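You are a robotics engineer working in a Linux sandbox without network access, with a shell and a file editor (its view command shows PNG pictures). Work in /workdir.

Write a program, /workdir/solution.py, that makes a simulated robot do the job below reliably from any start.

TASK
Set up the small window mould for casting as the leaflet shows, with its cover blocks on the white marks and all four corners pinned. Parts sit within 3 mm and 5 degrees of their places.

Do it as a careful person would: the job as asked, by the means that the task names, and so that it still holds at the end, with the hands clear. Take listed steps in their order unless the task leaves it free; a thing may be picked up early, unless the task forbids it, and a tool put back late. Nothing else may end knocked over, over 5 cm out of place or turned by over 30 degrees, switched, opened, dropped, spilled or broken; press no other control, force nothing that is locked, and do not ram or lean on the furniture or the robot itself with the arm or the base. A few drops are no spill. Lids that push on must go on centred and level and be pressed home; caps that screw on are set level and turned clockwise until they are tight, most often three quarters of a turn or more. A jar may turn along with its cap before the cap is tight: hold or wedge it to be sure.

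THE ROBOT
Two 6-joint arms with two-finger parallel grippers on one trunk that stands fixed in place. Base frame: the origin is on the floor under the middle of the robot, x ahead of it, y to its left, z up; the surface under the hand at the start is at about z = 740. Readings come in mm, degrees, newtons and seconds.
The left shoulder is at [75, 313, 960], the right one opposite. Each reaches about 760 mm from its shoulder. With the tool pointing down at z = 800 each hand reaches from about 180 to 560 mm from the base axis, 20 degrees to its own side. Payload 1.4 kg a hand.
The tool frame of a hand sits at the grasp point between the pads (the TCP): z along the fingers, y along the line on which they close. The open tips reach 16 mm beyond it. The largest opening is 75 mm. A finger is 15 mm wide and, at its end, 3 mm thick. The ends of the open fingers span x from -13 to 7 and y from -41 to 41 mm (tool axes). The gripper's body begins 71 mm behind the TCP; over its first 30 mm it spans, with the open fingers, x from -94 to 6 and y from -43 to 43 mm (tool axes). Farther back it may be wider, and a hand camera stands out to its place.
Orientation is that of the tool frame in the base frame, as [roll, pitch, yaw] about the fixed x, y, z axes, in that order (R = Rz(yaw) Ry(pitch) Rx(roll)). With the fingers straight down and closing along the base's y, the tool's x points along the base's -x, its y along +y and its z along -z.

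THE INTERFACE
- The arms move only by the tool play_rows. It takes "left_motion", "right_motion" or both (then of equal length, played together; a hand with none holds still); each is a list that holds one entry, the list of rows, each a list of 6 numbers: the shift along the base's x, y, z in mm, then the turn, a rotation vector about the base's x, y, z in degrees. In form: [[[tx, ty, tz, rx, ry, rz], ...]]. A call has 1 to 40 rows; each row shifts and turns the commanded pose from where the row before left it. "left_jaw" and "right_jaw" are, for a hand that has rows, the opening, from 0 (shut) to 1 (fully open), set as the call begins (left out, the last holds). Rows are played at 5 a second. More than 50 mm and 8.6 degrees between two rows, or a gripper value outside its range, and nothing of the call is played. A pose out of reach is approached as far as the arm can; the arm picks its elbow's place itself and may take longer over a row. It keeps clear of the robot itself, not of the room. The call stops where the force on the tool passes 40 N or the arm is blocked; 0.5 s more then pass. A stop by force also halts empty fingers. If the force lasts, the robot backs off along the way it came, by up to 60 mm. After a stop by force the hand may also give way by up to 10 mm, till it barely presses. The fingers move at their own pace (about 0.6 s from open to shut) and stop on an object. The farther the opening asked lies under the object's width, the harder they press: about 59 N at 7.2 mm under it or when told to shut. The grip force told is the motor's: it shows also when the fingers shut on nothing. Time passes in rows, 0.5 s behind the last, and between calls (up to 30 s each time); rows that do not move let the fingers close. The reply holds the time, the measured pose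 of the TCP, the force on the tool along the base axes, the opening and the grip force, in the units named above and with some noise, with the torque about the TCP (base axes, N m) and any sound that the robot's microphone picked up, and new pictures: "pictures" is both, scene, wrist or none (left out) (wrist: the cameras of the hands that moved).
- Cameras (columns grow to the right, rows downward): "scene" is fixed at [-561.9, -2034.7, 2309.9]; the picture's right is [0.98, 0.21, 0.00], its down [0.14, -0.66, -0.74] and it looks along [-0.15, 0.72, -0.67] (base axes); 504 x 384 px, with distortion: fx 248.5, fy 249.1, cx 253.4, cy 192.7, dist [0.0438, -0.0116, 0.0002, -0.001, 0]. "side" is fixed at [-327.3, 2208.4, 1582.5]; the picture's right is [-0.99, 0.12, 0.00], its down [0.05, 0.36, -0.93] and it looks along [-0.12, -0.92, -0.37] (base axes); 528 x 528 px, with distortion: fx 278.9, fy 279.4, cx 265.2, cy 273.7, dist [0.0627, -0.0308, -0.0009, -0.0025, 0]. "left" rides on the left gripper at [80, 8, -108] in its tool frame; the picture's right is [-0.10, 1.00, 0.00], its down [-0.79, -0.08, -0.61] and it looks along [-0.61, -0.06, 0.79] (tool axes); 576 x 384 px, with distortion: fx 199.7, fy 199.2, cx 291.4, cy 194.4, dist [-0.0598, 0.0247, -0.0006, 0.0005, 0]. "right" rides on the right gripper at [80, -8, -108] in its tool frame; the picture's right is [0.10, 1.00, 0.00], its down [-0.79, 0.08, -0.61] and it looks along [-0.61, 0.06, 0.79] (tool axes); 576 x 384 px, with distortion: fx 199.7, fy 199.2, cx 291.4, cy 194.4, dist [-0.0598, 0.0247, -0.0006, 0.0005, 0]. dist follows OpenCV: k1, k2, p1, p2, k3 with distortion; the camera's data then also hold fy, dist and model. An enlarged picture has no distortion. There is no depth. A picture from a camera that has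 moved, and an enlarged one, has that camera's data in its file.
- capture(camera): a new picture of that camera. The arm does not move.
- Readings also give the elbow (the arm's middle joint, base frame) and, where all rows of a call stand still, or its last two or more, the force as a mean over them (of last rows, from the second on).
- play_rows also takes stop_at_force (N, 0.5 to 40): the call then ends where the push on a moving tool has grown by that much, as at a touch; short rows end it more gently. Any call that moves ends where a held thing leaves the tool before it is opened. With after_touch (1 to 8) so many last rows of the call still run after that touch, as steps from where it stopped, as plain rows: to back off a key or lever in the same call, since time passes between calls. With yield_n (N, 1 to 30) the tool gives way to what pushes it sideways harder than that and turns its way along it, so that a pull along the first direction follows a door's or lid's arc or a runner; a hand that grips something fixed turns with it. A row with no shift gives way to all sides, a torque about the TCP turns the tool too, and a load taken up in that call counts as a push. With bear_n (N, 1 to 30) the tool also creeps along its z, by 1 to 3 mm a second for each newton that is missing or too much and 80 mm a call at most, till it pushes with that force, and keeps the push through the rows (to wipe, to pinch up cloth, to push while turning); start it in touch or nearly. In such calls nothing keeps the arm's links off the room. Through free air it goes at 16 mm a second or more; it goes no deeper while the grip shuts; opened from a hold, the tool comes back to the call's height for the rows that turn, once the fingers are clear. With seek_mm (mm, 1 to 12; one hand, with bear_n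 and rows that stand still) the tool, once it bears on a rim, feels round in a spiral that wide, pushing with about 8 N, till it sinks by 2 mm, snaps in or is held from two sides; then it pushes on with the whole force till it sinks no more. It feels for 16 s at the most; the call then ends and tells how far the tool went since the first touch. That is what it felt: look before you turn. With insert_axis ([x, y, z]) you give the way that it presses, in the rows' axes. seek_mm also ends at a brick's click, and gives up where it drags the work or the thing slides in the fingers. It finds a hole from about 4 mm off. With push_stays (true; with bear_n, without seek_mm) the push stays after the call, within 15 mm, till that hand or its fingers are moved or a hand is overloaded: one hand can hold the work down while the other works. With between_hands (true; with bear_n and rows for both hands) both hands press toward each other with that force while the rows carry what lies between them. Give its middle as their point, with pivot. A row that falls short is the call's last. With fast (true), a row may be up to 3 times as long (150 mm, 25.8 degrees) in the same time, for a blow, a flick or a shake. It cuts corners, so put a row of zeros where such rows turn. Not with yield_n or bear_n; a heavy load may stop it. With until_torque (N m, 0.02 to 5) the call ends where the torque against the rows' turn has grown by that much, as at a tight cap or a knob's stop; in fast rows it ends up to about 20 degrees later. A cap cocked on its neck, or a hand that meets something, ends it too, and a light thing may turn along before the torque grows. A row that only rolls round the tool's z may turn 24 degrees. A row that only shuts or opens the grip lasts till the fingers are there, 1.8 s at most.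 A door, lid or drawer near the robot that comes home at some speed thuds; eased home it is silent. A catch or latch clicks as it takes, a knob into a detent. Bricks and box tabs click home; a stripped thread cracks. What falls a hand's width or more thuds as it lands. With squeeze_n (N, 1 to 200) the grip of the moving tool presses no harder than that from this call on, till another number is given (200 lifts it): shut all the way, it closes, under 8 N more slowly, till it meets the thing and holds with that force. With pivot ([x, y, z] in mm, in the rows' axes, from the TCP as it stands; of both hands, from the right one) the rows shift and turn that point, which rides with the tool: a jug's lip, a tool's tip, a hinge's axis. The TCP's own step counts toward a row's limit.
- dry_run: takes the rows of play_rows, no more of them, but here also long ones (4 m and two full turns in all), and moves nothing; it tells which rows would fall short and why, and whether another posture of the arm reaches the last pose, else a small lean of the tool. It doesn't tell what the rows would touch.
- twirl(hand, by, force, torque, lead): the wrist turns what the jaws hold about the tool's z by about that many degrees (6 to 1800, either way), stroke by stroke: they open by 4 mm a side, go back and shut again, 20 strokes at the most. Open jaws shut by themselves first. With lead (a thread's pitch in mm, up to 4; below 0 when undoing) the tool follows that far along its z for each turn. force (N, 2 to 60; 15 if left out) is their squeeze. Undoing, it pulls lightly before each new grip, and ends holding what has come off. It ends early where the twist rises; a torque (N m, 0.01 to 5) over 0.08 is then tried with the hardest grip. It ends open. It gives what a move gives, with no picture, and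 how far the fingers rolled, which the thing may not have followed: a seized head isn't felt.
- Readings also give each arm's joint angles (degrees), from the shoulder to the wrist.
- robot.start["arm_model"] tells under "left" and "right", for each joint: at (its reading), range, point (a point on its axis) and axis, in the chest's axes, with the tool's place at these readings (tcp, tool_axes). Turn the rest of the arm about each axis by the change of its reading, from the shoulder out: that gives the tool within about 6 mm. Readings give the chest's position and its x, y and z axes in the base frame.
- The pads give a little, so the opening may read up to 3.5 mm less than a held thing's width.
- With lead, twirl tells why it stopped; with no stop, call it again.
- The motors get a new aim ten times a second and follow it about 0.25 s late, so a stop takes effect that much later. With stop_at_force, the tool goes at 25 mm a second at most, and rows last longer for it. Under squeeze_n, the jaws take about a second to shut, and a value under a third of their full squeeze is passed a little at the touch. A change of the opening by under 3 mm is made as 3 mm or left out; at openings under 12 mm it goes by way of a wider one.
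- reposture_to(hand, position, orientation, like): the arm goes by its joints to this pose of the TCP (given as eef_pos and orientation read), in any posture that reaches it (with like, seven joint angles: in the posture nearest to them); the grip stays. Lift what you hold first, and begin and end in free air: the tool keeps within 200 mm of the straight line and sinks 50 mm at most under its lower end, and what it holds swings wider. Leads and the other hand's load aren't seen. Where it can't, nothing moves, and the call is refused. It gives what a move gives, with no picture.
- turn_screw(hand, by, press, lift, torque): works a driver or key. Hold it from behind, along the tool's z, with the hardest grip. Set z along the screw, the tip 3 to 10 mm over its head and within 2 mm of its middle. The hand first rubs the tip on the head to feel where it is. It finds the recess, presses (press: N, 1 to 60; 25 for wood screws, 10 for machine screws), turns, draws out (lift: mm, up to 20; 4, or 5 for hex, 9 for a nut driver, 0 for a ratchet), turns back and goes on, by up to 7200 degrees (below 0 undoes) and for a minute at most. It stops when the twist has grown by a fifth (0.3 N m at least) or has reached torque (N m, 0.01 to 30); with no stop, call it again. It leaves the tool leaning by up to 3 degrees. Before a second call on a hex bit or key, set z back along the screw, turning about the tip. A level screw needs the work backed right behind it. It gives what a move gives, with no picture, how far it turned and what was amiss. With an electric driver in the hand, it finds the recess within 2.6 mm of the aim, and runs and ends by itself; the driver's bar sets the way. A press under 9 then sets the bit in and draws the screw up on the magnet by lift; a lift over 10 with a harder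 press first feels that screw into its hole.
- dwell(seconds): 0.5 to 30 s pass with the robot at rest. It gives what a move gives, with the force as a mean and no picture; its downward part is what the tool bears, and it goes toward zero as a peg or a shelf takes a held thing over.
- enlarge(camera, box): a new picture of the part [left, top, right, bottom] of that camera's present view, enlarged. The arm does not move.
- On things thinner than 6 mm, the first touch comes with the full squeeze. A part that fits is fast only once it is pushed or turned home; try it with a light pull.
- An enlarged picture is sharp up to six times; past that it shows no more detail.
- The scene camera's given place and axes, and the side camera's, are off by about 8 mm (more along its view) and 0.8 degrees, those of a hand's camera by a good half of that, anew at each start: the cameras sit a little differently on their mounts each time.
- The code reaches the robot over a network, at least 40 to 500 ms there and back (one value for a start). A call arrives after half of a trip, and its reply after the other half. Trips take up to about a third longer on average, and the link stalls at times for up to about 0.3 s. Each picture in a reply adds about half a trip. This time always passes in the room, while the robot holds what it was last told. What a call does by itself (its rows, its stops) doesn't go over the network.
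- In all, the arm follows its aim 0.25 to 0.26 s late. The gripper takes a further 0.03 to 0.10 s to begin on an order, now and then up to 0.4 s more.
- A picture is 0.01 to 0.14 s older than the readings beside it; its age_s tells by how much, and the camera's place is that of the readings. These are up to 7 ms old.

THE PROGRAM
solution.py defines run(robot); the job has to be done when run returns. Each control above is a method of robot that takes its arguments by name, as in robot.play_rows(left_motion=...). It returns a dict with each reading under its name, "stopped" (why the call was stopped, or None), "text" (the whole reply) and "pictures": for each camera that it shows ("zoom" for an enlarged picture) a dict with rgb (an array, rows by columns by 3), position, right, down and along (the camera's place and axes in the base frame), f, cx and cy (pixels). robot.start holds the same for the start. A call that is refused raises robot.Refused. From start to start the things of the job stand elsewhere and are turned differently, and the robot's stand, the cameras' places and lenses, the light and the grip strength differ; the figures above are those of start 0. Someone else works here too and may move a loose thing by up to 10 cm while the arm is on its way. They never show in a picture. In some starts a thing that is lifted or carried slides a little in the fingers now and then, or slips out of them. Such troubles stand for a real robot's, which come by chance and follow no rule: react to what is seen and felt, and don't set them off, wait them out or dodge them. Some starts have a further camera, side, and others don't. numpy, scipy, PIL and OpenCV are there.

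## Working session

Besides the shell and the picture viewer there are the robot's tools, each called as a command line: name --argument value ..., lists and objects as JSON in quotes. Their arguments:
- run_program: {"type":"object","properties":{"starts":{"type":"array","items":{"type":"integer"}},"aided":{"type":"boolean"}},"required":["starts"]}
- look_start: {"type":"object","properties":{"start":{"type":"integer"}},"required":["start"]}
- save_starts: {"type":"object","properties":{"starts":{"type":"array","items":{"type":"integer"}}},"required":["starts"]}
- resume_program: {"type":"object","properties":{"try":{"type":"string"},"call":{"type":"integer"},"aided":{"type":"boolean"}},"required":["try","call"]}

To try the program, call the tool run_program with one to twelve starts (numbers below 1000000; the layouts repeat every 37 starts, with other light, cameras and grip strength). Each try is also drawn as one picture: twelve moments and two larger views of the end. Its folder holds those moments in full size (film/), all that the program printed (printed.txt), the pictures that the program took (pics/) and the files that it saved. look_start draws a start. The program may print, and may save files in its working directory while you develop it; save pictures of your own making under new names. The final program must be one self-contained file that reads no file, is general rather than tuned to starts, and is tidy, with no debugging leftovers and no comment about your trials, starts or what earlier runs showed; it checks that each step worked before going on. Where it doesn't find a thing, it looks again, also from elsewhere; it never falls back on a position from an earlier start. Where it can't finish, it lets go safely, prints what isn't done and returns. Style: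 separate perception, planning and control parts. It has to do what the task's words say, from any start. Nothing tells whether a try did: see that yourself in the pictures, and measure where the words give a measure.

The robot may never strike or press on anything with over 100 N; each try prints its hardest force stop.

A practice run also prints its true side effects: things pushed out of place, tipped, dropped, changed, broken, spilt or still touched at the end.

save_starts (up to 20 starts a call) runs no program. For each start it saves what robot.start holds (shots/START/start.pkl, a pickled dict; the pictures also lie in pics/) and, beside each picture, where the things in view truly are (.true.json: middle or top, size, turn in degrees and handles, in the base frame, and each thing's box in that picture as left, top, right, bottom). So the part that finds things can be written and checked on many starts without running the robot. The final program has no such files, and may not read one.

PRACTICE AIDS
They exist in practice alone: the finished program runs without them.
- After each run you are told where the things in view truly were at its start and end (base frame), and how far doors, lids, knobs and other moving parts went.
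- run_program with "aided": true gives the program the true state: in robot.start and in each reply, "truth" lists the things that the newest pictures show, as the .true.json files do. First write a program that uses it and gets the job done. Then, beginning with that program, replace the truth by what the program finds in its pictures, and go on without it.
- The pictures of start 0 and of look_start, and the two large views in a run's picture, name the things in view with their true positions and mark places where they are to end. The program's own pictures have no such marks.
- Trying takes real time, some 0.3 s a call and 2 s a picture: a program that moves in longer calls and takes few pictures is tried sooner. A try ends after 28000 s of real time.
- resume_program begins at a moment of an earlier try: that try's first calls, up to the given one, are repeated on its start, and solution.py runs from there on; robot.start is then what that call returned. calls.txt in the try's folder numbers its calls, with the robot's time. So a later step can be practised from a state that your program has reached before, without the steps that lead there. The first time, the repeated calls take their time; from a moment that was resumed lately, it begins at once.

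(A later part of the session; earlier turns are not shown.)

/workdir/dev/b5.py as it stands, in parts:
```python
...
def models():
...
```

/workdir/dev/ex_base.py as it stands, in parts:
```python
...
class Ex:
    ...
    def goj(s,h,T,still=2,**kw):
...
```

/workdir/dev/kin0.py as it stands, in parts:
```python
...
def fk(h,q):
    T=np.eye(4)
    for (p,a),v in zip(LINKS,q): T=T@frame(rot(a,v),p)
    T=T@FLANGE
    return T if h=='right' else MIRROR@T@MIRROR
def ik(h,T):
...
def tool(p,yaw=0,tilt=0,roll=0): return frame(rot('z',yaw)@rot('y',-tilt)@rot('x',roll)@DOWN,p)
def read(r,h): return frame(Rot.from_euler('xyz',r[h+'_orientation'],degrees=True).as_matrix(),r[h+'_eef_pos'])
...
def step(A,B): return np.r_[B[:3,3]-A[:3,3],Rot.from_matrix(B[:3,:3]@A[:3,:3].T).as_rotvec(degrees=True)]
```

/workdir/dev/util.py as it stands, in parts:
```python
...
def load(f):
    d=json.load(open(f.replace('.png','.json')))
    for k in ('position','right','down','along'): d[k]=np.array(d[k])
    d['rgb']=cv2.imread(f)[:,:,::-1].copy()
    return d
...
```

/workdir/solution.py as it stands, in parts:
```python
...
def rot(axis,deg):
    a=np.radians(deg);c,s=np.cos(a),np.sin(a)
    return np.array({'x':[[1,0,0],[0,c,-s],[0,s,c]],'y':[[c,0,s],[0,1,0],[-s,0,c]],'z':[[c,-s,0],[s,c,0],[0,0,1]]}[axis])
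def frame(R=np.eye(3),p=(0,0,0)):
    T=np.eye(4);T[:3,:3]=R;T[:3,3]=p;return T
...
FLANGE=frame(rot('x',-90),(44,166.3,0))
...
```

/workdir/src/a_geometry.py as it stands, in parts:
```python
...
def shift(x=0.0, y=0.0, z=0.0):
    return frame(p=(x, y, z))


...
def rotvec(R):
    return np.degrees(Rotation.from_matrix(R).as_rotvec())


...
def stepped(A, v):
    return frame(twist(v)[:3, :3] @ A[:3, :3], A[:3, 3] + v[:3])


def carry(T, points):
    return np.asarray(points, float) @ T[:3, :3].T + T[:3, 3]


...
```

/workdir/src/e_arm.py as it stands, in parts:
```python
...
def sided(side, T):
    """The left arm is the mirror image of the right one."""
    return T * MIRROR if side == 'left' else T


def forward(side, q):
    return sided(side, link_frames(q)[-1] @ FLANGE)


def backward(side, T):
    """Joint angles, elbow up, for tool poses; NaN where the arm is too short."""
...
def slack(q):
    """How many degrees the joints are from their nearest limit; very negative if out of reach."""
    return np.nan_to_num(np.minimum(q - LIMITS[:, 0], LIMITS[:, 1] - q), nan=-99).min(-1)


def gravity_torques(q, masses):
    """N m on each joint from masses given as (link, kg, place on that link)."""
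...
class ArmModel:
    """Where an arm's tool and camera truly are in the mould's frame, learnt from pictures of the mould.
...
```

```bash
cd /workdir; export OMP_NUM_THREADS=1; cat > dev/c2.py <<'E'
import sys; sys.path.insert(0,'dev')
from lib import *
for s in (0,1,3):
    L=pickle.load(open(f'runs/012_start{s}/data.pkl','rb'))
    for h in SIDES:
        c=np.array([l[1] for l in L]); m=np.array([backward(h,l[2][h][0]) for l in L]); tau=gravity_torques(m,LINK_MASSES)
        print(s,h)
        for j in range(6):
            def model(x):
                g=x[0]+x[1]*tau[1:,j]; d=x[2]+x[3]*np.abs(tau[1:,j])
                return np.clip(m[:-1,j],c[1:,j]-g-d,c[1:,j]-g+d)-m[1:,j]
            best=min((least_squares(lambda x:np.r_[model(x),x[[1,3]]*.05],[0,0,d0,0],loss='soft_l1',f_scale=.1) for d0 in(.2,.5,1)),key=lambda r:r.cost)
            r=model(best.x); print('  J',j+1,best.x.round(3),'rms',r.std().round(3),'p90',np.percentile(abs(r),90).round(3),'max',abs(r).max().round(2),'tau',tau[:,j].min().round(1),tau[:,j].max().round(1))
L=pickle.load(open(f'runs/012_start0/data.pkl','rb')); h='right'
c=np.array([l[1] for l in L]); m=np.array([backward(h,l[2][h][0]) for l in L])
for i in range(32,62): print(L[i][0],(c[i]-m[i-1]),m[i]-m[i-1],c[i]-m[i])
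E
python dev/c2.py
```

```text
0 left
  J 1 [0.07 0.   0.26 0.  ] rms 0.152 p90 0.241 max 0.58 tau 0.0 0.0
  J 2 [-0.12  0.    0.1   0.07] rms 0.203 p90 0.323 max 0.71 tau 4.6 14.1
  J 3 [-1.03  0.14 -0.24  0.12] rms 0.32 p90 0.514 max 1.59 tau 5.2 7.2
  J 4 [ 0.11 -0.12  0.31  0.14] rms 0.241 p90 0.393 max 0.82 tau -0.0 1.6
  J 5 [-0.01 -0.5   0.41  0.24] rms 0.137 p90 0.211 max 0.44 tau -0.3 0.1
  J 6 [0.09 0.06 0.31 0.13] rms 0.184 p90 0.288 max 0.68 tau -0.0 0.0
0 right
  J 1 [0.06 0.   0.25 0.  ] rms 0.153 p90 0.251 max 0.58 tau 0.0 0.0
  J 2 [-0.22  0.01  0.12  0.06] rms 0.21 p90 0.35 max 0.81 tau 4.5 14.1
  J 3 [-1.67  0.26  1.37 -0.13] rms 0.31 p90 0.53 max 1.1 tau 5.2 7.2
  J 4 [ 0.09 -0.31  0.27  0.12] rms 0.216 p90 0.36 max 0.57 tau -0.1 1.5
  J 5 [ 0.02 -0.73  0.39  0.34] rms 0.153 p90 0.241 max 0.57 tau -0.3 0.1
  J 6 [ 0.02 -0.84  0.28  0.42] rms 0.159 p90 0.259 max 0.51 tau -0.0 0.0
1 left
  J 1 [0.03 0.   0.21 0.  ] rms 0.13 p90 0.211 max 0.48 tau 0.0 0.0
  J 2 [-0.09  0.01  0.2   0.06] rms 0.18 p90 0.292 max 0.83 tau 4.6 14.2
  J 3 [-1.92  0.32  1.58 -0.17] rms 0.333 p90 0.539 max 1.16 tau 5.3 7.2
  J 4 [-0.08 -0.05  0.3   0.22] rms 0.252 p90 0.442 max 0.8 tau -0.0 1.5
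  J 5 [-0.01 -0.44  0.41  0.21] rms 0.133 p90 0.226 max 0.37 tau -0.3 0.1
  J 6 [ 0.07  0.51  0.3  -0.1 ] rms 0.159 p90 0.269 max 0.55 tau -0.0 0.0
1 right
  J 1 [0.01 0.   0.23 0.  ] rms 0.128 p90 0.199 max 0.46 tau 0.0 0.0
  J 2 [-0.14  0.01  0.05  0.06] rms 0.2 p90 0.342 max 0.7 tau 4.6 14.2
  J 3 [-0.39  0.05 -0.01  0.08] rms 0.3 p90 0.53 max 0.86 tau 5.2 7.2
  J 4 [ 0.08 -0.16  0.36  0.11] rms 0.251 p90 0.407 max 0.78 tau -0.0 1.6
  J 5 [-0.03 -0.44  0.39  0.14] rms 0.126 p90 0.205 max 0.52 tau -0.3 0.1
  J 6 [-0.01  0.86  0.35  0.24] rms 0.163 p90 0.242 max 0.86 tau -0.0 0.0
3 left
  J 1 [-0.    0.    0.27  0.  ] rms 0.135 p90 0.223 max 0.39 tau 0.0 0.0
  J 2 [-0.09 -0.    0.1   0.07] rms 0.157 p90 0.264 max 0.55 tau 4.6 14.2
  J 3 [-0.65  0.1   0.51 -0.01] rms 0.269 p90 0.448 max 1.0 tau 5.2 7.2
  J 4 [ 0.03 -0.13  0.36  0.15] rms 0.222 p90 0.367 max 0.78 tau -0.0 1.6
  J 5 [-0.06 -0.57  0.37  0.43] rms 0.127 p90 0.215 max 0.31 tau -0.3 0.1
  J 6 [ 0.05 -0.13  0.37  0.41] rms 0.138 p90 0.212 max 0.43 tau -0.0 0.0
3 right
  J 1 [-0.    0.    0.27  0.  ] rms 0.112 p90 0.186 max 0.41 tau 0.0 0.0
  J 2 [-0.21  0.01  0.14  0.06] rms 0.177 p90 0.282 max 0.75 tau 4.6 14.1
  J 3 [-1.46  0.23  0.29  0.04] rms 0.298 p90 0.514 max 1.29 tau 5.2 7.2
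  J 4 [ 0.06 -0.15  0.29  0.13] rms 0.206 p90 0.379 max 0.78 tau -0.0 1.6
  J 5 [ 0.02 -0.26  0.39  0.1 ] rms 0.125 p90 0.199 max 0.43 tau -0.3 0.1
  J 6 [ 0.04 -0.56  0.35  0.1 ] rms 0.137 p90 0.243 max 0.39 tau -0.0 0.0
(np.int64(1), np.int64(0)) [-0.3   0.62 -0.32 -1.33 -0.86 -0.18] [-0.05 -0.07  0.13 -0.83 -0.2   0.02] [-0.26  0.69 -0.45 -0.5  -0.67 -0.2 ]
(np.int64(1), np.int64(0)) [-1.02 -3.25  0.35  0.11 -3.44  1.32] [-1.2  -1.95 -0.1   0.3  -3.25  0.69] [ 0.19 -1.3   0.45 -0.2  -0.19  0.63]
(np.int64(2), np.int64(0)) [ 0.61 -0.58  0.62 -3.47  4.18 -0.99] [ 0.25 -0.42  0.05 -2.48  3.47 -1.05] [ 0.36 -0.16  0.57 -0.99  0.72  0.06]
(np.int64(2), np.int64(0)) [ 1.11  0.39  0.61 -0.58  0.31  0.31] [ 0.76  0.04  0.08 -0.25  0.14  0.16] [ 0.35  0.35  0.53 -0.33  0.17  0.15]
(np.int64(1), np.int64(3)) [ 0.14  0.85  0.27  0.46 -0.14 -0.17] [-0.01  0.19 -0.07  0.31 -0.09 -0.24] [ 0.15  0.67  0.34  0.14 -0.05  0.06]
(np.int64(2), np.int64(1)) [-0.38  0.99  0.13  0.19 -0.21  0.06] [-0.25  0.47  0.12  0.04 -0.03 -0.02] [-0.13  0.52  0.01  0.15 -0.17  0.08]
(np.int64(4), np.int64(3)) [-0.56  0.45  0.17 -1.86  2.8  -0.6 ] [-0.27 -0.01  0.07 -1.45  2.2  -0.4 ] [-0.28  0.46  0.1  -0.41  0.6  -0.19]
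(np.int64(2), np.int64(3)) [ 0.81  1.   -1.89  1.16  0.59 -0.46] [ 0.57  0.28 -0.69  0.65  0.25 -0.06] [ 0.24  0.72 -1.21  0.51  0.33 -0.4 ]
(np.int64(4), np.int64(3)) [-0.08  1.29 -0.86  0.86 -0.95 -0.21] [-0.03  0.58 -0.3   0.32 -0.38 -0.09] [-0.05  0.71 -0.56  0.54 -0.57 -0.12]
(np.int64(2), np.int64(1)) [ 1.99  1.29  1.2   1.27 -0.59 -1.48] [ 1.78  0.81  0.22  1.17 -0.35 -1.17] [ 0.21  0.49  0.98  0.11 -0.25 -0.31]
(np.int64(2), np.int64(3)) [-0.88 -0.55  0.43 -0.57 -2.19  0.51] [-0.79 -0.08 -0.   -0.01 -1.91  0.23] [-0.09 -0.47  0.43 -0.57 -0.28  0.28]
(np.int64(1), np.int64(0)) [ 1.14 -0.06  0.65  0.84 -0.63  2.05] [ 0.6   0.01  0.    0.95 -0.4   1.58] [ 0.54 -0.07  0.65 -0.12 -0.23  0.47]
(np.int64(1), np.int64(0)) [-0.08  0.2   0.07 -0.03 -0.69  0.79] [-0.07 -0.01 -0.01  0.3  -0.31  0.56] [-0.01  0.21  0.08 -0.33 -0.38  0.22]
(np.int64(1), np.int64(0)) [-1.01 -0.45 -0.32 -0.47 -1.27 -0.88] [-0.83  0.04 -0.32 -0.11 -0.92 -0.74] [-0.18 -0.5   0.   -0.36 -0.35 -0.14]
(np.int64(1), np.int64(0)) [-0.    0.25  0.1  -0.1  -0.38  0.14] [ 0.11 -0.03  0.14  0.03 -0.17 -0.  ] [-0.12  0.28 -0.05 -0.13 -0.21  0.14]
(np.int64(4), np.int64(0)) [ 0.22  2.1  -2.27  0.18 -0.93  0.76] [ 0.17  1.38 -1.7   0.22 -0.44  0.26] [ 0.05  0.73 -0.56 -0.04 -0.5   0.5 ]
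(np.int64(4), np.int64(3)) [ 0.02  1.1   0.13 -0.86 -0.49  1.25] [-0.01  0.55 -0.25 -0.57 -0.26  1.03] [ 0.03  0.56  0.38 -0.29 -0.23  0.22]
(np.int64(1), np.int64(3)) [-1.88  1.07  1.24  0.76 -0.01  0.73] [-1.68  0.61  1.02  0.51  0.04  0.31] [-0.2   0.46  0.23  0.26 -0.05  0.42]
(np.int64(4), np.int64(1)) [-0.1   0.2   0.76 -0.05  0.44 -0.02] [-0.04 -0.04  0.11 -0.07 -0.01 -0.03] [-0.06  0.24  0.65  0.02  0.45  0.02]
(np.int64(1), np.int64(3)) [ 1.59 -2.59  1.66  1.5   5.08 -3.68] [ 0.98 -1.65  1.43  0.92  4.64 -3.39] [ 0.6  -0.94  0.22  0.59  0.44 -0.29]
(np.int64(4), np.int64(3)) [-0.94 -1.83  0.59  1.22 -1.    0.83] [-0.88 -1.02  0.11  1.34 -0.75  0.47] [-0.06 -0.81  0.47 -0.11 -0.25  0.37]
(np.int64(4), np.int64(3)) [ 1.66 -0.27  1.22 -1.56 -0.85  0.57] [ 1.46  0.15  0.11 -0.78 -0.3   0.49] [ 0.2  -0.42  1.11 -0.77 -0.55  0.09]
(np.int64(2), np.int64(3)) [-1.54  1.34  2.22 -1.17 -1.34 -0.05] [-1.25  0.78  1.59 -0.51 -0.81 -0.  ] [-0.29  0.56  0.63 -0.67 -0.52 -0.05]
(np.int64(1), np.int64(1)) [ 0.29  0.99 -1.82  0.74 -3.34 -0.86] [ 0.21  0.81 -1.5   0.85 -2.89 -0.78] [ 0.08  0.17 -0.32 -0.11 -0.45 -0.08]
(np.int64(2), np.int64(3)) [-0.34  0.2  -0.13 -0.43  0.54  0.11] [-0.16 -0.04 -0.01 -0.14  0.34 -0.04] [-0.18  0.24 -0.12 -0.29  0.2   0.15]
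(np.int64(2), np.int64(3)) [ 1.52 -2.31 -0.92 -2.99  2.69  2.32] [ 1.25 -1.56 -0.07 -2.6   2.31  2.02] [ 0.27 -0.75 -0.84 -0.39  0.38  0.3 ]
(np.int64(1), np.int64(3)) [ 0.05 -0.31 -0.77 -0.12  0.33  0.29] [-0.04  0.1  -0.14 -0.09  0.13  0.16] [ 0.09 -0.41 -0.63 -0.03  0.2   0.14]
(np.int64(1), np.int64(0)) [ 0.89 -0.64 -0.31  0.65  1.45 -0.47] [ 0.67 -0.04 -0.01  0.28  1.13 -0.43] [ 0.22 -0.61 -0.3   0.37  0.32 -0.04]
(np.int64(2), np.int64(1)) [-0.24 -0.38 -0.17  0.48 -0.54 -0.32] [-0.2   0.01  0.06  0.28 -0.19 -0.22] [-0.04 -0.39 -0.23  0.2  -0.35 -0.11]
(np.int64(1), np.int64(3)) [-1.    1.08  1.07  1.13 -0.31 -0.41] [-0.92  0.53  0.39  0.88 -0.18 -0.17] [-0.08  0.55  0.68  0.25 -0.13 -0.24]
```

```bash
cd /workdir; export OMP_NUM_THREADS=1; cat > dev/e7.py <<'E'
def run(robot):
    import io,contextlib
    rng=np.random.default_rng(1); log=[]
    with open('log.txt','w') as f, contextlib.redirect_stdout(f):
        e=Ex(robot); st={}
        def play(qs):
            kw={}
            for h in('left','right'):
                Ts=[fk(h,q) for q in [st['q']]+list(qs)]
                kw[h+'_motion']=[[step(a,b).tolist() for a,b in zip(Ts,Ts[1:])]]; e.cmd[h]=Ts[-1]
            r=robot.play_rows(**kw); st['q']=qs[-1]; e.r=r
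            if r['stopped'] or 'reach' in r['text']: print(r['text'])
            return np.array([ik(h,read(r,h)) for h in('left','right')])-st['q']
        for ip,(p,yaw,tilt) in enumerate((([330,-250,900],0,0),([520,-250,870],20,20),([660,-300,880],0,45))):
            e.goj('right',tool(p,yaw,tilt)); e.goj('left',tool([p[0],-p[1],p[2]],-yaw,tilt))
            q0=ik('right',e.cmd['right']); st['q']=q0
            for a in (.3,.45,.6,.8,1.,1.25,1.5,1.8):
                for side in (1,-1):
                    for phase in (1,-1):
                        s=side*np.array([1,1,-1,1,1,1.]); A=a*np.array([.6,1,-1,.8,.8,.8])
                        play([q0+s*1.5,q0+s*2.5,q0+s*2.5]); e0=play([q0+s*1.5,q0+s*.7,q0+s*.3,q0])
                        e1=play([q0+A*phase*(-1)**i for i in range(11)]+[q0])
                        log.append((ip,a,side,phase,e0,e1,e.r['t']))
        print(e.r['text'])
    pickle.dump(log,open('data.pkl','wb'))
E
cat dev/kin0.py dev/ex_base.py dev/e7.py > solution.py
```

```text
(no output)
```

run_program --starts '[0,3]' --aided true

```text
start 0: the program ran to its end; ended at 554 s after 294 calls; force stops 0; side effects: none; picture: runs/013_start0/film.png
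truly, at the start (base frame, mm): cover block middle [469.0, -389.0, 748.0], turned -109.0 degrees; cover block middle [468.0, -134.0, 748.0], turned 119.0 degrees; cover block middle [503.0, -193.0, 748.0], turned 153.0 degrees; cover block middle [374.0, -412.0, 748.0], turned 154.0 degrees; short grille bar middle [259.0, -112.0, 762.0], turned 9.0 degrees; short grille bar middle [265.0, -150.0, 762.0], turned 9.0 degrees; short grille bar middle [271.0, -187.0, 762.0], turned 9.0 degrees; short grille bar middle [277.0, -225.0, 762.0], turned 9.0 degrees; ribbed rod middle [282.0, -262.0, 759.0], turned 9.0 degrees; ribbed rod middle [288.0, -300.0, 759.0], turned 9.0 degrees; core frame middle [613.0, 76.0, 749.0], turned -91.0 degrees; long mould wall middle [363.0, 503.0, 765.0], turned -4.0 degrees; long mould wall middle [369.0, 589.0, 765.0], turned 180.0 degrees; short mould wall middle [326.0, 393.0, 767.0], turned 6.0 degrees; short mould wall middle [320.0, 448.0, 767.0], turned 0.0 degrees; corner pin middle [405.0, 652.0, 749.0], turned -30.0 degrees
truly, at the end (base frame, mm): cover block middle [469.0, -389.0, 748.0], turned -109.0 degrees; cover block middle [468.0, -134.0, 748.0], turned 119.0 degrees; cover block middle [503.0, -193.0, 748.0], turned 153.0 degrees; short grille bar middle [259.0, -112.0, 762.0], turned 9.0 degrees; short grille bar middle [265.0, -150.0, 762.0], turned 9.0 degrees; short grille bar middle [271.0, -187.0, 762.0], turned 9.0 degrees; short grille bar middle [277.0, -225.0, 762.0], turned 9.0 degrees; ribbed rod middle [282.0, -262.0, 759.0], turned 9.0 degrees; ribbed rod middle [288.0, -300.0, 759.0], turned 9.0 degrees; core frame middle [613.0, 76.0, 749.0], turned -91.0 degrees; long mould wall middle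 [363.0, 503.0, 765.0], turned -4.0 degrees; long mould wall middle [369.0, 589.0, 765.0], turned 180.0 degrees; short mould wall middle [326.0, 393.0, 767.0], turned 6.0 degrees; short mould wall middle [320.0, 448.0, 767.0], turned 0.0 degrees; corner pin middle [405.0, 652.0, 749.0], turned -30.0 degrees; corner pin middle [651.0, 529.0, 749.0], turned 87.0 degrees

start 3: the program ran to its end; ended at 641 s after 294 calls; force stops 0; side effects: none; picture: runs/013_start3/film.png
truly, at the start (base frame, mm): cover block middle [536.0, -469.0, 748.0], turned -152.0 degrees; cover block middle [405.0, -507.0, 748.0], turned -169.0 degrees; cover block middle [539.0, -231.0, 748.0], turned -25.0 degrees; cover block middle [630.0, -272.0, 748.0], turned -103.0 degrees; short grille bar middle [382.0, -228.0, 762.0], turned -2.0 degrees; short grille bar middle [380.0, -266.0, 762.0], turned -2.0 degrees; short grille bar middle [379.0, -303.0, 762.0], turned -2.0 degrees; short grille bar middle [378.0, -341.0, 762.0], turned -2.0 degrees; ribbed rod middle [377.0, -379.0, 759.0], turned -2.0 degrees; ribbed rod middle [375.0, -417.0, 759.0], turned -2.0 degrees; core frame middle [692.0, 44.0, 749.0], turned -83.0 degrees; long mould wall middle [439.0, 532.0, 765.0], turned 18.0 degrees; long mould wall middle [439.0, 426.0, 765.0], turned 179.0 degrees; short mould wall middle [419.0, 240.0, 767.0], turned 2.0 degrees; short mould wall middle [388.0, 325.0, 767.0], turned 6.0 degrees; corner pin middle [726.0, 270.0, 749.0], turned -7.0 degrees
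truly, at the end (base frame, mm): cover block middle [536.0, -469.0, 748.0], turned -152.0 degrees; cover block middle [539.0, -231.0, 748.0], turned -25.0 degrees; cover block middle [630.0, -272.0, 748.0], turned -103.0 degrees; short grille bar middle [382.0, -228.0, 762.0], turned -2.0 degrees; short grille bar middle [380.0, -266.0, 762.0], turned -2.0 degrees; short grille bar middle [379.0, -303.0, 762.0], turned -2.0 degrees; short grille bar middle [378.0, -341.0, 762.0], turned -2.0 degrees; ribbed rod middle [377.0, -379.0, 759.0], turned -2.0 degrees; ribbed rod middle [375.0, -417.0, 759.0], turned -2.0 degrees; core frame middle [692.0, 44.0, 749.0], turned -83.0 degrees; long mould wall middle [439.0, 532.0, 765.0], turned 18.0 degrees; long mould wall middle [439.0, 426.0, 765.0], turned 179.0 degrees; short mould wall middle [419.0, 240.0, 767.0], turned 2.0 degrees; short mould wall middle [388.0, 325.0, 767.0], turned 6.0 degrees; corner pin middle [726.0, 270.0, 749.0], turned -7.0 degrees; corner pin middle [585.0, 270.0, 749.0], turned -166.0 degrees
```

```bash
cd /workdir; export OMP_NUM_THREADS=1; cat > dev/c3.py <<'E'
import sys; sys.path.insert(0,'dev')
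from lib import *
L=sum((pickle.load(open(f'runs/013_start{s}/data.pkl','rb')) for s in(0,3)),[])
sg=np.array([1,1,-1,1,1,1.])
for ip in range(3):
    print('posture',ip,'   memory (side effect) | oscillation (phase effect) | rms total')
    for a in sorted({l[1] for l in L}):
        S=[l for l in L if l[0]==ip and l[1]==a]
        mem=np.mean([l[5]*l[2]*sg for l in S],(0,1)); osc=np.mean([l[5]*l[3]*sg for l in S],(0,1))
        print(a,mem,osc,np.sqrt(np.mean([l[5]**2 for l in S],(0,1))))
    S=[l for l in L if l[0]==ip]
    print('plain',np.mean([l[4]*l[2]*sg for l in S],(0,1)),np.std([l[4]*l[2]*sg for l in S],(0,1)),'bias',np.mean([l[5] for l in S],(0,1)))
E
python dev/c3.py; tail -25 runs/013_start0/log.txt | cut -c1-300
```

```text
posture 0    memory (side effect) | oscillation (phase effect) | rms total
0.3 [0.19 0.43 0.32 0.22 0.29 0.19] [-0.02  0.03  0.03  0.02 -0.01 -0.02] [0.2  0.46 0.35 0.26 0.33 0.24]
0.45 [0.12 0.28 0.15 0.08 0.12 0.03] [ 0.01  0.    0.03 -0.   -0.03  0.02] [0.14 0.29 0.25 0.17 0.16 0.13]
0.6 [ 0.08  0.22  0.09 -0.04  0.06 -0.06] [0.04 0.08 0.08 0.03 0.06 0.1 ] [0.11 0.27 0.17 0.12 0.16 0.15]
0.8 [ 0.05  0.11  0.04  0.    0.01 -0.02] [0.02 0.05 0.05 0.07 0.08 0.12] [0.13 0.17 0.19 0.15 0.12 0.17]
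1.0 [ 0.    0.09  0.03 -0.04  0.01 -0.06] [0.02 0.07 0.07 0.09 0.12 0.14] [0.11 0.15 0.18 0.17 0.18 0.19]
1.25 [-0.02 -0.02 -0.02 -0.06 -0.   -0.04] [0.04 0.1  0.15 0.14 0.15 0.14] [0.18 0.11 0.22 0.19 0.22 0.25]
1.5 [ 0.   -0.03  0.03 -0.   -0.01 -0.04] [0.06 0.2  0.25 0.17 0.2  0.24] [0.14 0.22 0.33 0.21 0.27 0.29]
1.8 [ 0.05  0.01 -0.03 -0.    0.05  0.04] [0.07 0.33 0.42 0.26 0.27 0.24] [0.17 0.36 0.45 0.3  0.35 0.29]
plain [0.35 0.69 0.62 0.46 0.49 0.38] [0.13 0.17 0.22 0.17 0.15 0.16] bias [ 0.06  0.05  0.11 -0.    0.11  0.08]
posture 1    memory (side effect) | oscillation (phase effect) | rms total
0.3 [0.14 0.62 0.28 0.23 0.27 0.15] [ 0.04  0.02  0.01 -0.03  0.07  0.05] [0.19 0.65 0.43 0.32 0.38 0.18]
0.45 [0.09 0.52 0.17 0.08 0.13 0.04] [ 0.01  0.04  0.04 -0.03  0.01  0.01] [0.16 0.56 0.26 0.19 0.31 0.19]
0.6 [ 0.06  0.39  0.06  0.01  0.02 -0.03] [-0.01  0.06  0.11  0.07  0.03  0.05] [0.16 0.44 0.2  0.19 0.22 0.14]
0.8 [ 0.05  0.33  0.1   0.01  0.02 -0.04] [0.03 0.02 0.01 0.08 0.07 0.1 ] [0.17 0.39 0.3  0.24 0.21 0.17]
1.0 [-0.01  0.21 -0.03  0.04  0.01  0.03] [-0.01  0.06  0.16  0.19  0.11  0.09] [0.19 0.29 0.35 0.34 0.25 0.19]
1.25 [ 0.03  0.1  -0.04 -0.02  0.01  0.05] [0.03 0.05 0.15 0.21 0.14 0.17] [0.21 0.28 0.47 0.39 0.32 0.25]
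1.5 [-0.03  0.04 -0.03 -0.    0.03 -0.03] [0.08 0.16 0.27 0.24 0.23 0.2 ] [0.24 0.31 0.6  0.47 0.32 0.28]
1.8 [-0.03 -0.03 -0.07 -0.01  0.01 -0.04] [0.09 0.11 0.2  0.23 0.24 0.25] [0.31 0.33 0.7  0.53 0.36 0.34]
plain [0.31 0.91 0.61 0.55 0.49 0.36] [0.19 0.32 0.49 0.36 0.28 0.21] bias [ 0.16  0.17 -0.22  0.18  0.22  0.12]
posture 2    memory (side effect) | oscillation (phase effect) | rms total
0.3 [0.12 0.68 0.19 0.2  0.16 0.15] [ 0.03 -0.   -0.03  0.02  0.04  0.04] [0.25 0.79 0.79 0.56 0.34 0.22]
0.45 [0.08 0.57 0.08 0.04 0.09 0.08] [ 0.    0.02  0.05  0.09 -0.    0.02] [0.25 0.72 0.73 0.53 0.33 0.21]
0.6 [0.07 0.45 0.03 0.03 0.05 0.03] [ 0.01 -0.01  0.08  0.07  0.02  0.  ] [0.24 0.6  0.65 0.45 0.36 0.2 ]
0.8 [ 0.05  0.32 -0.09 -0.05  0.01  0.  ] [0.   0.04 0.16 0.16 0.03 0.08] [0.24 0.53 0.59 0.4  0.33 0.18]
1.0 [ 0.01  0.25  0.01  0.06 -0.    0.01] [0.04 0.08 0.11 0.16 0.11 0.18] [0.26 0.41 0.39 0.34 0.34 0.26]
1.25 [ 0.    0.13 -0.   -0.05 -0.04  0.01] [0.04 0.06 0.2  0.24 0.09 0.14] [0.24 0.38 0.51 0.36 0.34 0.22]
1.5 [ 0.    0.03 -0.05  0.02 -0.01 -0.  ] [0.04 0.1  0.31 0.28 0.12 0.16] [0.28 0.35 0.61 0.46 0.37 0.21]
1.8 [-0.01  0.08  0.2   0.17 -0.   -0.04] [0.14 0.19 0.42 0.4  0.21 0.26] [0.29 0.5  0.67 0.56 0.42 0.31]
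plain [0.28 1.01 0.67 0.65 0.4  0.33] [0.25 0.42 0.6  0.41 0.37 0.21] bias [ 0.23  0.36 -0.44  0.21  0.31  0.15]
right t 187.0 err [-3.9   0.1   1.9  -0.44  0.37 -0.4 ] dq [ 0.27 -0.59  0.59  0.43  0.64  0.44] None []
left t 189.2 err [-5.3  -0.7   0.8   0.67  0.18  0.2 ] dq [ 0.37 -0.99  1.39 -0.17  0.74  0.34] None []
right t 371.4 err [-2.1  7.6  4.  -0.   0.5  0.6] dq [ 0.7  -0.33 -0.58  1.51  0.1   0.1 ] None []
left t 373.4 err [-2.9  -2.4   4.8   0.29  0.3  -0.92] dq [ 0.2  -0.83  0.12  1.01 -0.3  -0.7 ] None []
t: 554.4
left_eef_pos: [662.4, 300.1, 879.2]
left_orientation: [179.5, 45.4, 179.5]
left_wrist_force: [-0.4, 0.3, 0.5]
left_moment: [-0.03, 0.04, 0.0]
left_opening: 74.9
left_gripper_force: 0.1
left_joint angles: [0.1, 48.1, 0.0, 68.7, 17.8, 90.2, -0.3]
left_elbow: [276.9, 300.1, 1135.9]
right_eef_pos: [660.7, -299.1, 878.9]
right_orientation: [-179.8, 45.3, -179.8]
right_wrist_force: [-2.7, -0.6, -0.8]
right_moment: [0.03, -0.04, 0.04]
right_opening: 74.9
right_gripper_force: 0.1
right_joint angles: [0.1, 47.8, 0.0, 69.3, 17.6, 90.1, -0.1]
right_elbow: [276.0, -299.1, 1137.0]
left joints allow a turn about the tool's z of: [120.0, -120.0]
right joints allow a turn about the tool's z of: [120.0, -120.0]
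chest position: [-0.1, 0.1, 959.9]
chest axes: [[1.0, 0.0, 0.0], [0.0, 1.0, 0.0], [0.0, 0.0, 1.0]]
```

```bash
cd /workdir; export OMP_NUM_THREADS=1; cat > src/f_control.py <<'E'

# ============================================================================ control: one hand

def camera_pose(picture):
    U, _, V = np.linalg.svd(np.c_[picture['right'], picture['down'], picture['along']])
    return frame(U @ V, picture['position'])


def between(A, B, count):
    """Poses on the straight way from A to B, without A."""
    way = step(A, B)
    return np.array([stepped(A, way * (i + 1) / count) for i in range(count)])


class Hand:
    """Moves one arm. Poses are true ones in the mould's frame; q are joint readings.

    The joints stick, so fine moves carry a dither that is just strong enough to free them.
    """

    DITHER, DITHER_PER_TORQUE = np.array([0.55, 0.35, -0.62, 0.46, 0.5, 0.38]), np.array([0, 0.095, 0, 0, 0, 0])
    STIFFNESS = np.array([1.4, 1.4, 1.4, 0.17, 0.17, 0.17])
    FULL_OPENING = 75.0

    def __init__(self, robot, side):
        self.robot, self.side = robot, side
        self._read(robot.start)
        self.aim, self.bias = self.reading, np.zeros(6)
        self.model = ArmModel(side, inv(self.reading) @ camera_pose(robot.start['pictures'][side]))
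        self.weight = None

    def _read(self, reply):
        turn = Rotation.from_euler('xyz', reply[self.side + '_orientation'], degrees=True)
        self.reading = frame(turn.as_matrix(), reply[self.side + '_eef_pos'])
        self.q = backward(self.side, self.reading)
        self.opening, self.reply = reply[self.side + '_opening'], reply

    def load(self, q):
        """The joint torques from the weight in the fingers, (kg, its place in the tool's frame)."""
        if self.weight is None:
            return np.zeros(q.shape)
        kg, place = self.weight
        return gravity_torques(q, [(5, kg, carry(FLANGE, carry(sided(self.side, shift(*place)), np.zeros(3)))])

    @property
    def tool(self):
        return self.model.tool(self.q, self.load(self.q))

    def joints(self, poses):
        return self.model.joints(poses, self.load(self.model.joints(poses)))

    def _play(self, aims, **options):
        poses = [self.aim] + list(forward(self.side, aims))
        for first in range(0, len(aims), 40):
            chunk = poses[first:first + 41]
            rows = [step(A, B).tolist() for A, B in zip(chunk, chunk[1:])]
            self._read(self.robot.play_rows(**{self.side + '_motion': [rows]}, **options))
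            self.aim = chunk[-1]
            if self.reply['stopped']:
                print('STOPPED', self.reply['stopped'])

    def _aims(self, path, borne=1.0):
        return path + self.bias - np.reshape(borne, (-1, 1)) * self.load(path) / self.STIFFNESS

    def travel(self, path, pace=30.0, **options):
        """A plain move from where the arm aims now through joint readings."""
        corners = np.vstack([backward(self.side, self.aim), self._aims(np.atleast_2d(path))])
        fine = np.vstack([corners[:1]] + [np.linspace(a, b, 21)[1:] for a, b in zip(corners, corners[1:])])
        poses = forward(self.side, fine)
        turns = norm(rotvec(poses[1:, :3, :3] @ poses[:-1, :3, :3].transpose(0, 2, 1)), axis=1)
        sizes = np.max([norm(np.diff(poses[:, :3, 3], axis=0), axis=1), 5 * turns, 5 * np.abs(np.diff(fine, axis=0)).max(1)], 0)
        way = np.r_[0, np.cumsum(sizes + 1e-6)]
        speeds = np.ones(int(way[-1] / pace) + 3)
        speeds[[0, -2, -1]] = 0.4, 0.5, 0.15
        marks = np.cumsum(speeds) / speeds.sum() * way[-1]
        self._play(np.stack([np.interp(marks, way, column) for column in fine.T], 1), **options)

    def glide(self, path, borne=1.0, rest=8, **options):
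        """A slow, dithered move with one row for each of the joint readings."""
        aims = self._aims(path, borne)
        aims = np.vstack([aims, np.tile(aims[-1], (rest, 1))])
        torques = np.abs(gravity_torques(path[-1], LINK_MASSES) + self.load(path[-1]))
        beat = (-1.0) ** np.arange(len(aims))
        beat[-3:] *= (0.9, 0.7, 0)
        self._play(aims + beat[:, None] * (self.DITHER + self.DITHER_PER_TORQUE * torques), **options)

    def settle(self, pose, tolerance=0.6, tries=4):
        """Comes to rest at a pose in free air."""
        goal = self.joints(pose)
        for attempt in range(tries):
            self.glide(goal[None], rest=11)
            self.bias = self.bias + (goal - self.q) * (1.0 if attempt == 0 else 0.7)
            miss = step(self.tool, pose)
            if norm(miss[:3]) < tolerance and norm(miss[3:]) < tolerance / 2:
                break
        return miss

    def look_again(self):
        self._play(backward(self.side, self.aim)[None], pictures='wrist')

    def set_jaw(self, width, **options):
        rows = [[0.0] * 6] * 2
        self._read(self.robot.play_rows(**{self.side + '_motion': [rows], self.side + '_jaw': min(width / self.FULL_OPENING, 1.0)}, **options))
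E
cat > dev/mk0.py <<'E'
# builds solution.py = src + calibrated start-0 models + an experiment
import sys; sys.path.insert(0,'dev')
import os,pickle,glob,numpy as np
if not os.path.exists('dev/m0.pkl'):
    from b5 import *
    pickle.dump({h:(m.x,m.robot_place) for h,m in models().items()},open('dev/m0.pkl','wb'))
M=pickle.load(open('dev/m0.pkl','rb'))
src=''.join(open(f).read() for f in sorted(glob.glob('src/[a-f]*.py')))
src+='\nimport pickle,contextlib\nnp.set_printoptions(precision=2,suppress=True,linewidth=170)\nM0='+repr({h:(x.tolist(),p.tolist()) for h,(x,p) in M.items()})+'''
def hands0(robot):
    H={h:Hand(robot,h) for h in SIDES}
    for h,a in H.items():
        a.model.x,a.model.robot_place=map(np.array,M0[h]); a.glide(a.q[None],rest=15); a.aim=a.reading
    return H
DOWN=np.diag([-1.,1,-1])
def W(p,yaw=0,tilt=0,roll=0,spin=0): return frame(rot('z',yaw)@rot('y',-tilt)@rot('x',roll)@DOWN@rot('z',spin),np.array(p,float)-(330,150,745))
def pack(p): return {k:(cv2.imencode('.png',v)[1] if k=='rgb' else v) for k,v in p.items()}
def run(robot):
    data=[]
    with open('log.txt','w') as f, contextlib.redirect_stdout(f):
        try: experiment(robot,hands0(robot),data)
        finally: pickle.dump(data,open('data.pkl','wb'))
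'''
open('solution.py','w').write(src+open(sys.argv[1]).read())
E
cat > dev/e8.py <<'E'
def experiment(robot,H,data):
    a=H['right']
    cases=[((520,-290),0,0,0,0,25,16),((520,-290),0,0,0,0,75,16),((520,-290),0,0,0,0,0,16)]
    cases+=[((590,-290),0,t,0,0,25,g) for t,g in((20,18),(35,16),(45,20),(52,30),(60,45),(70,60),(80,75))]
    cases+=[((540,-290),-90,t,0,0,25,g) for t,g in((-20,18),(-32,20),(-42,30),(-55,45))]
    cases+=[((600,-290),0,t,0,s,25,g) for t,s,g in((30,90,22),(50,90,26),(65,90,35),(80,90,50),(65,-90,35),(80,-90,50),(65,45,50),(65,-45,50))]
    cases+=[((600,-290),0,t,0,s,75,g) for t,s,g in((30,90,40),(65,90,55),(80,90,70))]
    for (x,y),yaw,tilt,roll,spin,jaw,guess in cases:
        T=lambda z:W((x,y,740+z),yaw,tilt,roll,spin)
        if slack(a.joints(T(0)))<0 or slack(a.joints(T(guess+70)))<0: print('no',yaw,tilt,spin,a.joints(T(0))); continue
        a.travel(a.joints(T(guess+90)),right_jaw=jaw/75); a.travel(a.joints(T(guess+22)))
        m=a.settle(T(guess+22)); print(yaw,tilt,spin,jaw,'settled',m,'bias',a.bias)
        z=guess+22; n=0
        while z>-15:
            a.glide(a.joints(between(T(z),T(z-4),3)),rest=6); z-=4
            e=step(T(z),a.tool); print('   ',z,(a.tool[2,3]+5).round(1),e,a.reply['right_wrist_force']); data.append((yaw,tilt,spin,jaw,z,a.tool,e,a.q,a.joints(T(z))))
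            if e[2]>1.5 or norm(e[3:])>.6: n+=1
            else: n=0
            if n>=3: break
        a.travel(a.joints(between(T(z),T(guess+90),3)))
E
python dev/mk0.py dev/e8.py; python -c "import solution"
```

```text
Traceback (most recent call last):
  File "/workdir/dev/mk0.py", line 5, in <module>
    from b5 import *
  File "/workdir/dev/b5.py", line 2, in <module>
    from b3 import *
  File "/workdir/dev/b3.py", line 2, in <module>
    from a3 import *
  File "/workdir/dev/a3.py", line 2, in <module>
    from lib import *
  File "/workdir/dev/lib.py", line 3, in <module>
    for _f in sorted(glob.glob(_root+'/src/*.py')): exec(compile(open(_f).read(),_f,'exec'))
                                                         ~~~~~~~^^^^^^^^^^^^^^^^^^^^^^^^^^^
  File "/workdir/src/f_control.py", line 43
    return gravity_torques(q, [(5, kg, carry(FLANGE, carry(sided(self.side, shift(*place)), np.zeros(3)))])
                                                                                                         ^
SyntaxError: closing parenthesis ']' does not match opening parenthesis '('
```

run_program --starts '[0]' --aided true

```text
start 0: the program ran to its end; ended at 554 s after 294 calls; force stops 0; side effects: none; picture: runs/014_start0/film.png
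truly, at the start (base frame, mm): cover block middle [469.0, -389.0, 748.0], turned -109.0 degrees; cover block middle [468.0, -134.0, 748.0], turned 119.0 degrees; cover block middle [503.0, -193.0, 748.0], turned 153.0 degrees; cover block middle [374.0, -412.0, 748.0], turned 154.0 degrees; short grille bar middle [259.0, -112.0, 762.0], turned 9.0 degrees; short grille bar middle [265.0, -150.0, 762.0], turned 9.0 degrees; short grille bar middle [271.0, -187.0, 762.0], turned 9.0 degrees; short grille bar middle [277.0, -225.0, 762.0], turned 9.0 degrees; ribbed rod middle [282.0, -262.0, 759.0], turned 9.0 degrees; ribbed rod middle [288.0, -300.0, 759.0], turned 9.0 degrees; core frame middle [613.0, 76.0, 749.0], turned -91.0 degrees; long mould wall middle [363.0, 503.0, 765.0], turned -4.0 degrees; long mould wall middle [369.0, 589.0, 765.0], turned 180.0 degrees; short mould wall middle [326.0, 393.0, 767.0], turned 6.0 degrees; short mould wall middle [320.0, 448.0, 767.0], turned 0.0 degrees; corner pin middle [405.0, 652.0, 749.0], turned -30.0 degrees
truly, at the end (base frame, mm): cover block middle [469.0, -389.0, 748.0], turned -109.0 degrees; cover block middle [468.0, -134.0, 748.0], turned 119.0 degrees; cover block middle [503.0, -193.0, 748.0], turned 153.0 degrees; short grille bar middle [259.0, -112.0, 762.0], turned 9.0 degrees; short grille bar middle [265.0, -150.0, 762.0], turned 9.0 degrees; short grille bar middle [271.0, -187.0, 762.0], turned 9.0 degrees; short grille bar middle [277.0, -225.0, 762.0], turned 9.0 degrees; ribbed rod middle [282.0, -262.0, 759.0], turned 9.0 degrees; ribbed rod middle [288.0, -300.0, 759.0], turned 9.0 degrees; core frame middle [613.0, 76.0, 749.0], turned -91.0 degrees; long mould wall middle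 [363.0, 503.0, 765.0], turned -4.0 degrees; long mould wall middle [369.0, 589.0, 765.0], turned 180.0 degrees; short mould wall middle [326.0, 393.0, 767.0], turned 6.0 degrees; short mould wall middle [320.0, 448.0, 767.0], turned 0.0 degrees; corner pin middle [405.0, 652.0, 749.0], turned -30.0 degrees; corner pin middle [651.0, 529.0, 749.0], turned 87.0 degrees
```

```bash
cd /workdir; export OMP_NUM_THREADS=1; python - <<'E'
s=open('src/f_control.py').read()
s=s.replace("[(5, kg, carry(FLANGE, carry(sided(self.side, shift(*place)), np.zeros(3)))])","[(5, kg, (FLANGE @ sided(self.side, shift(*place)))[:3, 3])])")
open('src/f_control.py','w').write(s)
E
rm -f solution.py; python dev/mk0.py dev/e8.py && python -c "import solution; print('ok')"
```

```text
ok
```

run_program --starts '[0]' --aided true

```text
start 0: the program ran to its end; ended at 745 s after 295 calls; force stops 0; side effects: none; picture: runs/015_start0/film.png
truly, at the start (base frame, mm): cover block middle [469.0, -389.0, 748.0], turned -109.0 degrees; cover block middle [468.0, -134.0, 748.0], turned 119.0 degrees; cover block middle [503.0, -193.0, 748.0], turned 153.0 degrees; cover block middle [374.0, -412.0, 748.0], turned 154.0 degrees; short grille bar middle [259.0, -112.0, 762.0], turned 9.0 degrees; short grille bar middle [265.0, -150.0, 762.0], turned 9.0 degrees; short grille bar middle [271.0, -187.0, 762.0], turned 9.0 degrees; short grille bar middle [277.0, -225.0, 762.0], turned 9.0 degrees; ribbed rod middle [282.0, -262.0, 759.0], turned 9.0 degrees; ribbed rod middle [288.0, -300.0, 759.0], turned 9.0 degrees; core frame middle [613.0, 76.0, 749.0], turned -91.0 degrees; long mould wall middle [363.0, 503.0, 765.0], turned -4.0 degrees; long mould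 wall middle [369.0, 589.0, 765.0], turned 180.0 degrees; short mould wall middle [326.0, 393.0, 767.0], turned 6.0 degrees; short mould wall middle [320.0, 448.0, 767.0], turned 0.0 degrees; corner pin middle [405.0, 652.0, 749.0], turned -30.0 degrees
truly, at the end (base frame, mm): cover block middle [469.0, -389.0, 748.0], turned -109.0 degrees; cover block middle [468.0, -134.0, 748.0], turned 119.0 degrees; cover block middle [503.0, -192.0, 748.0], turned 152.0 degrees; short grille bar middle [259.0, -112.0, 762.0], turned 9.0 degrees; short grille bar middle [265.0, -150.0, 762.0], turned 9.0 degrees; short grille bar middle [271.0, -187.0, 762.0], turned 9.0 degrees; short grille bar middle [277.0, -225.0, 762.0], turned 9.0 degrees; ribbed rod middle [282.0, -262.0, 759.0], turned 9.0 degrees; ribbed rod middle [288.0, -300.0, 759.0], turned 9.0 degrees; core frame middle [613.0, 76.0, 749.0], turned -91.0 degrees; long mould wall middle [363.0, 503.0, 765.0], turned -4.0 degrees; long mould wall middle [369.0, 589.0, 765.0], turned 180.0 degrees; short mould wall middle [326.0, 393.0, 767.0], turned 6.0 degrees; short mould wall middle [320.0, 448.0, 767.0], turned 0.0 degrees; corner pin middle [405.0, 652.0, 749.0], turned -30.0 degrees; corner pin middle [651.0, 529.0, 749.0], turned 87.0 degrees
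```

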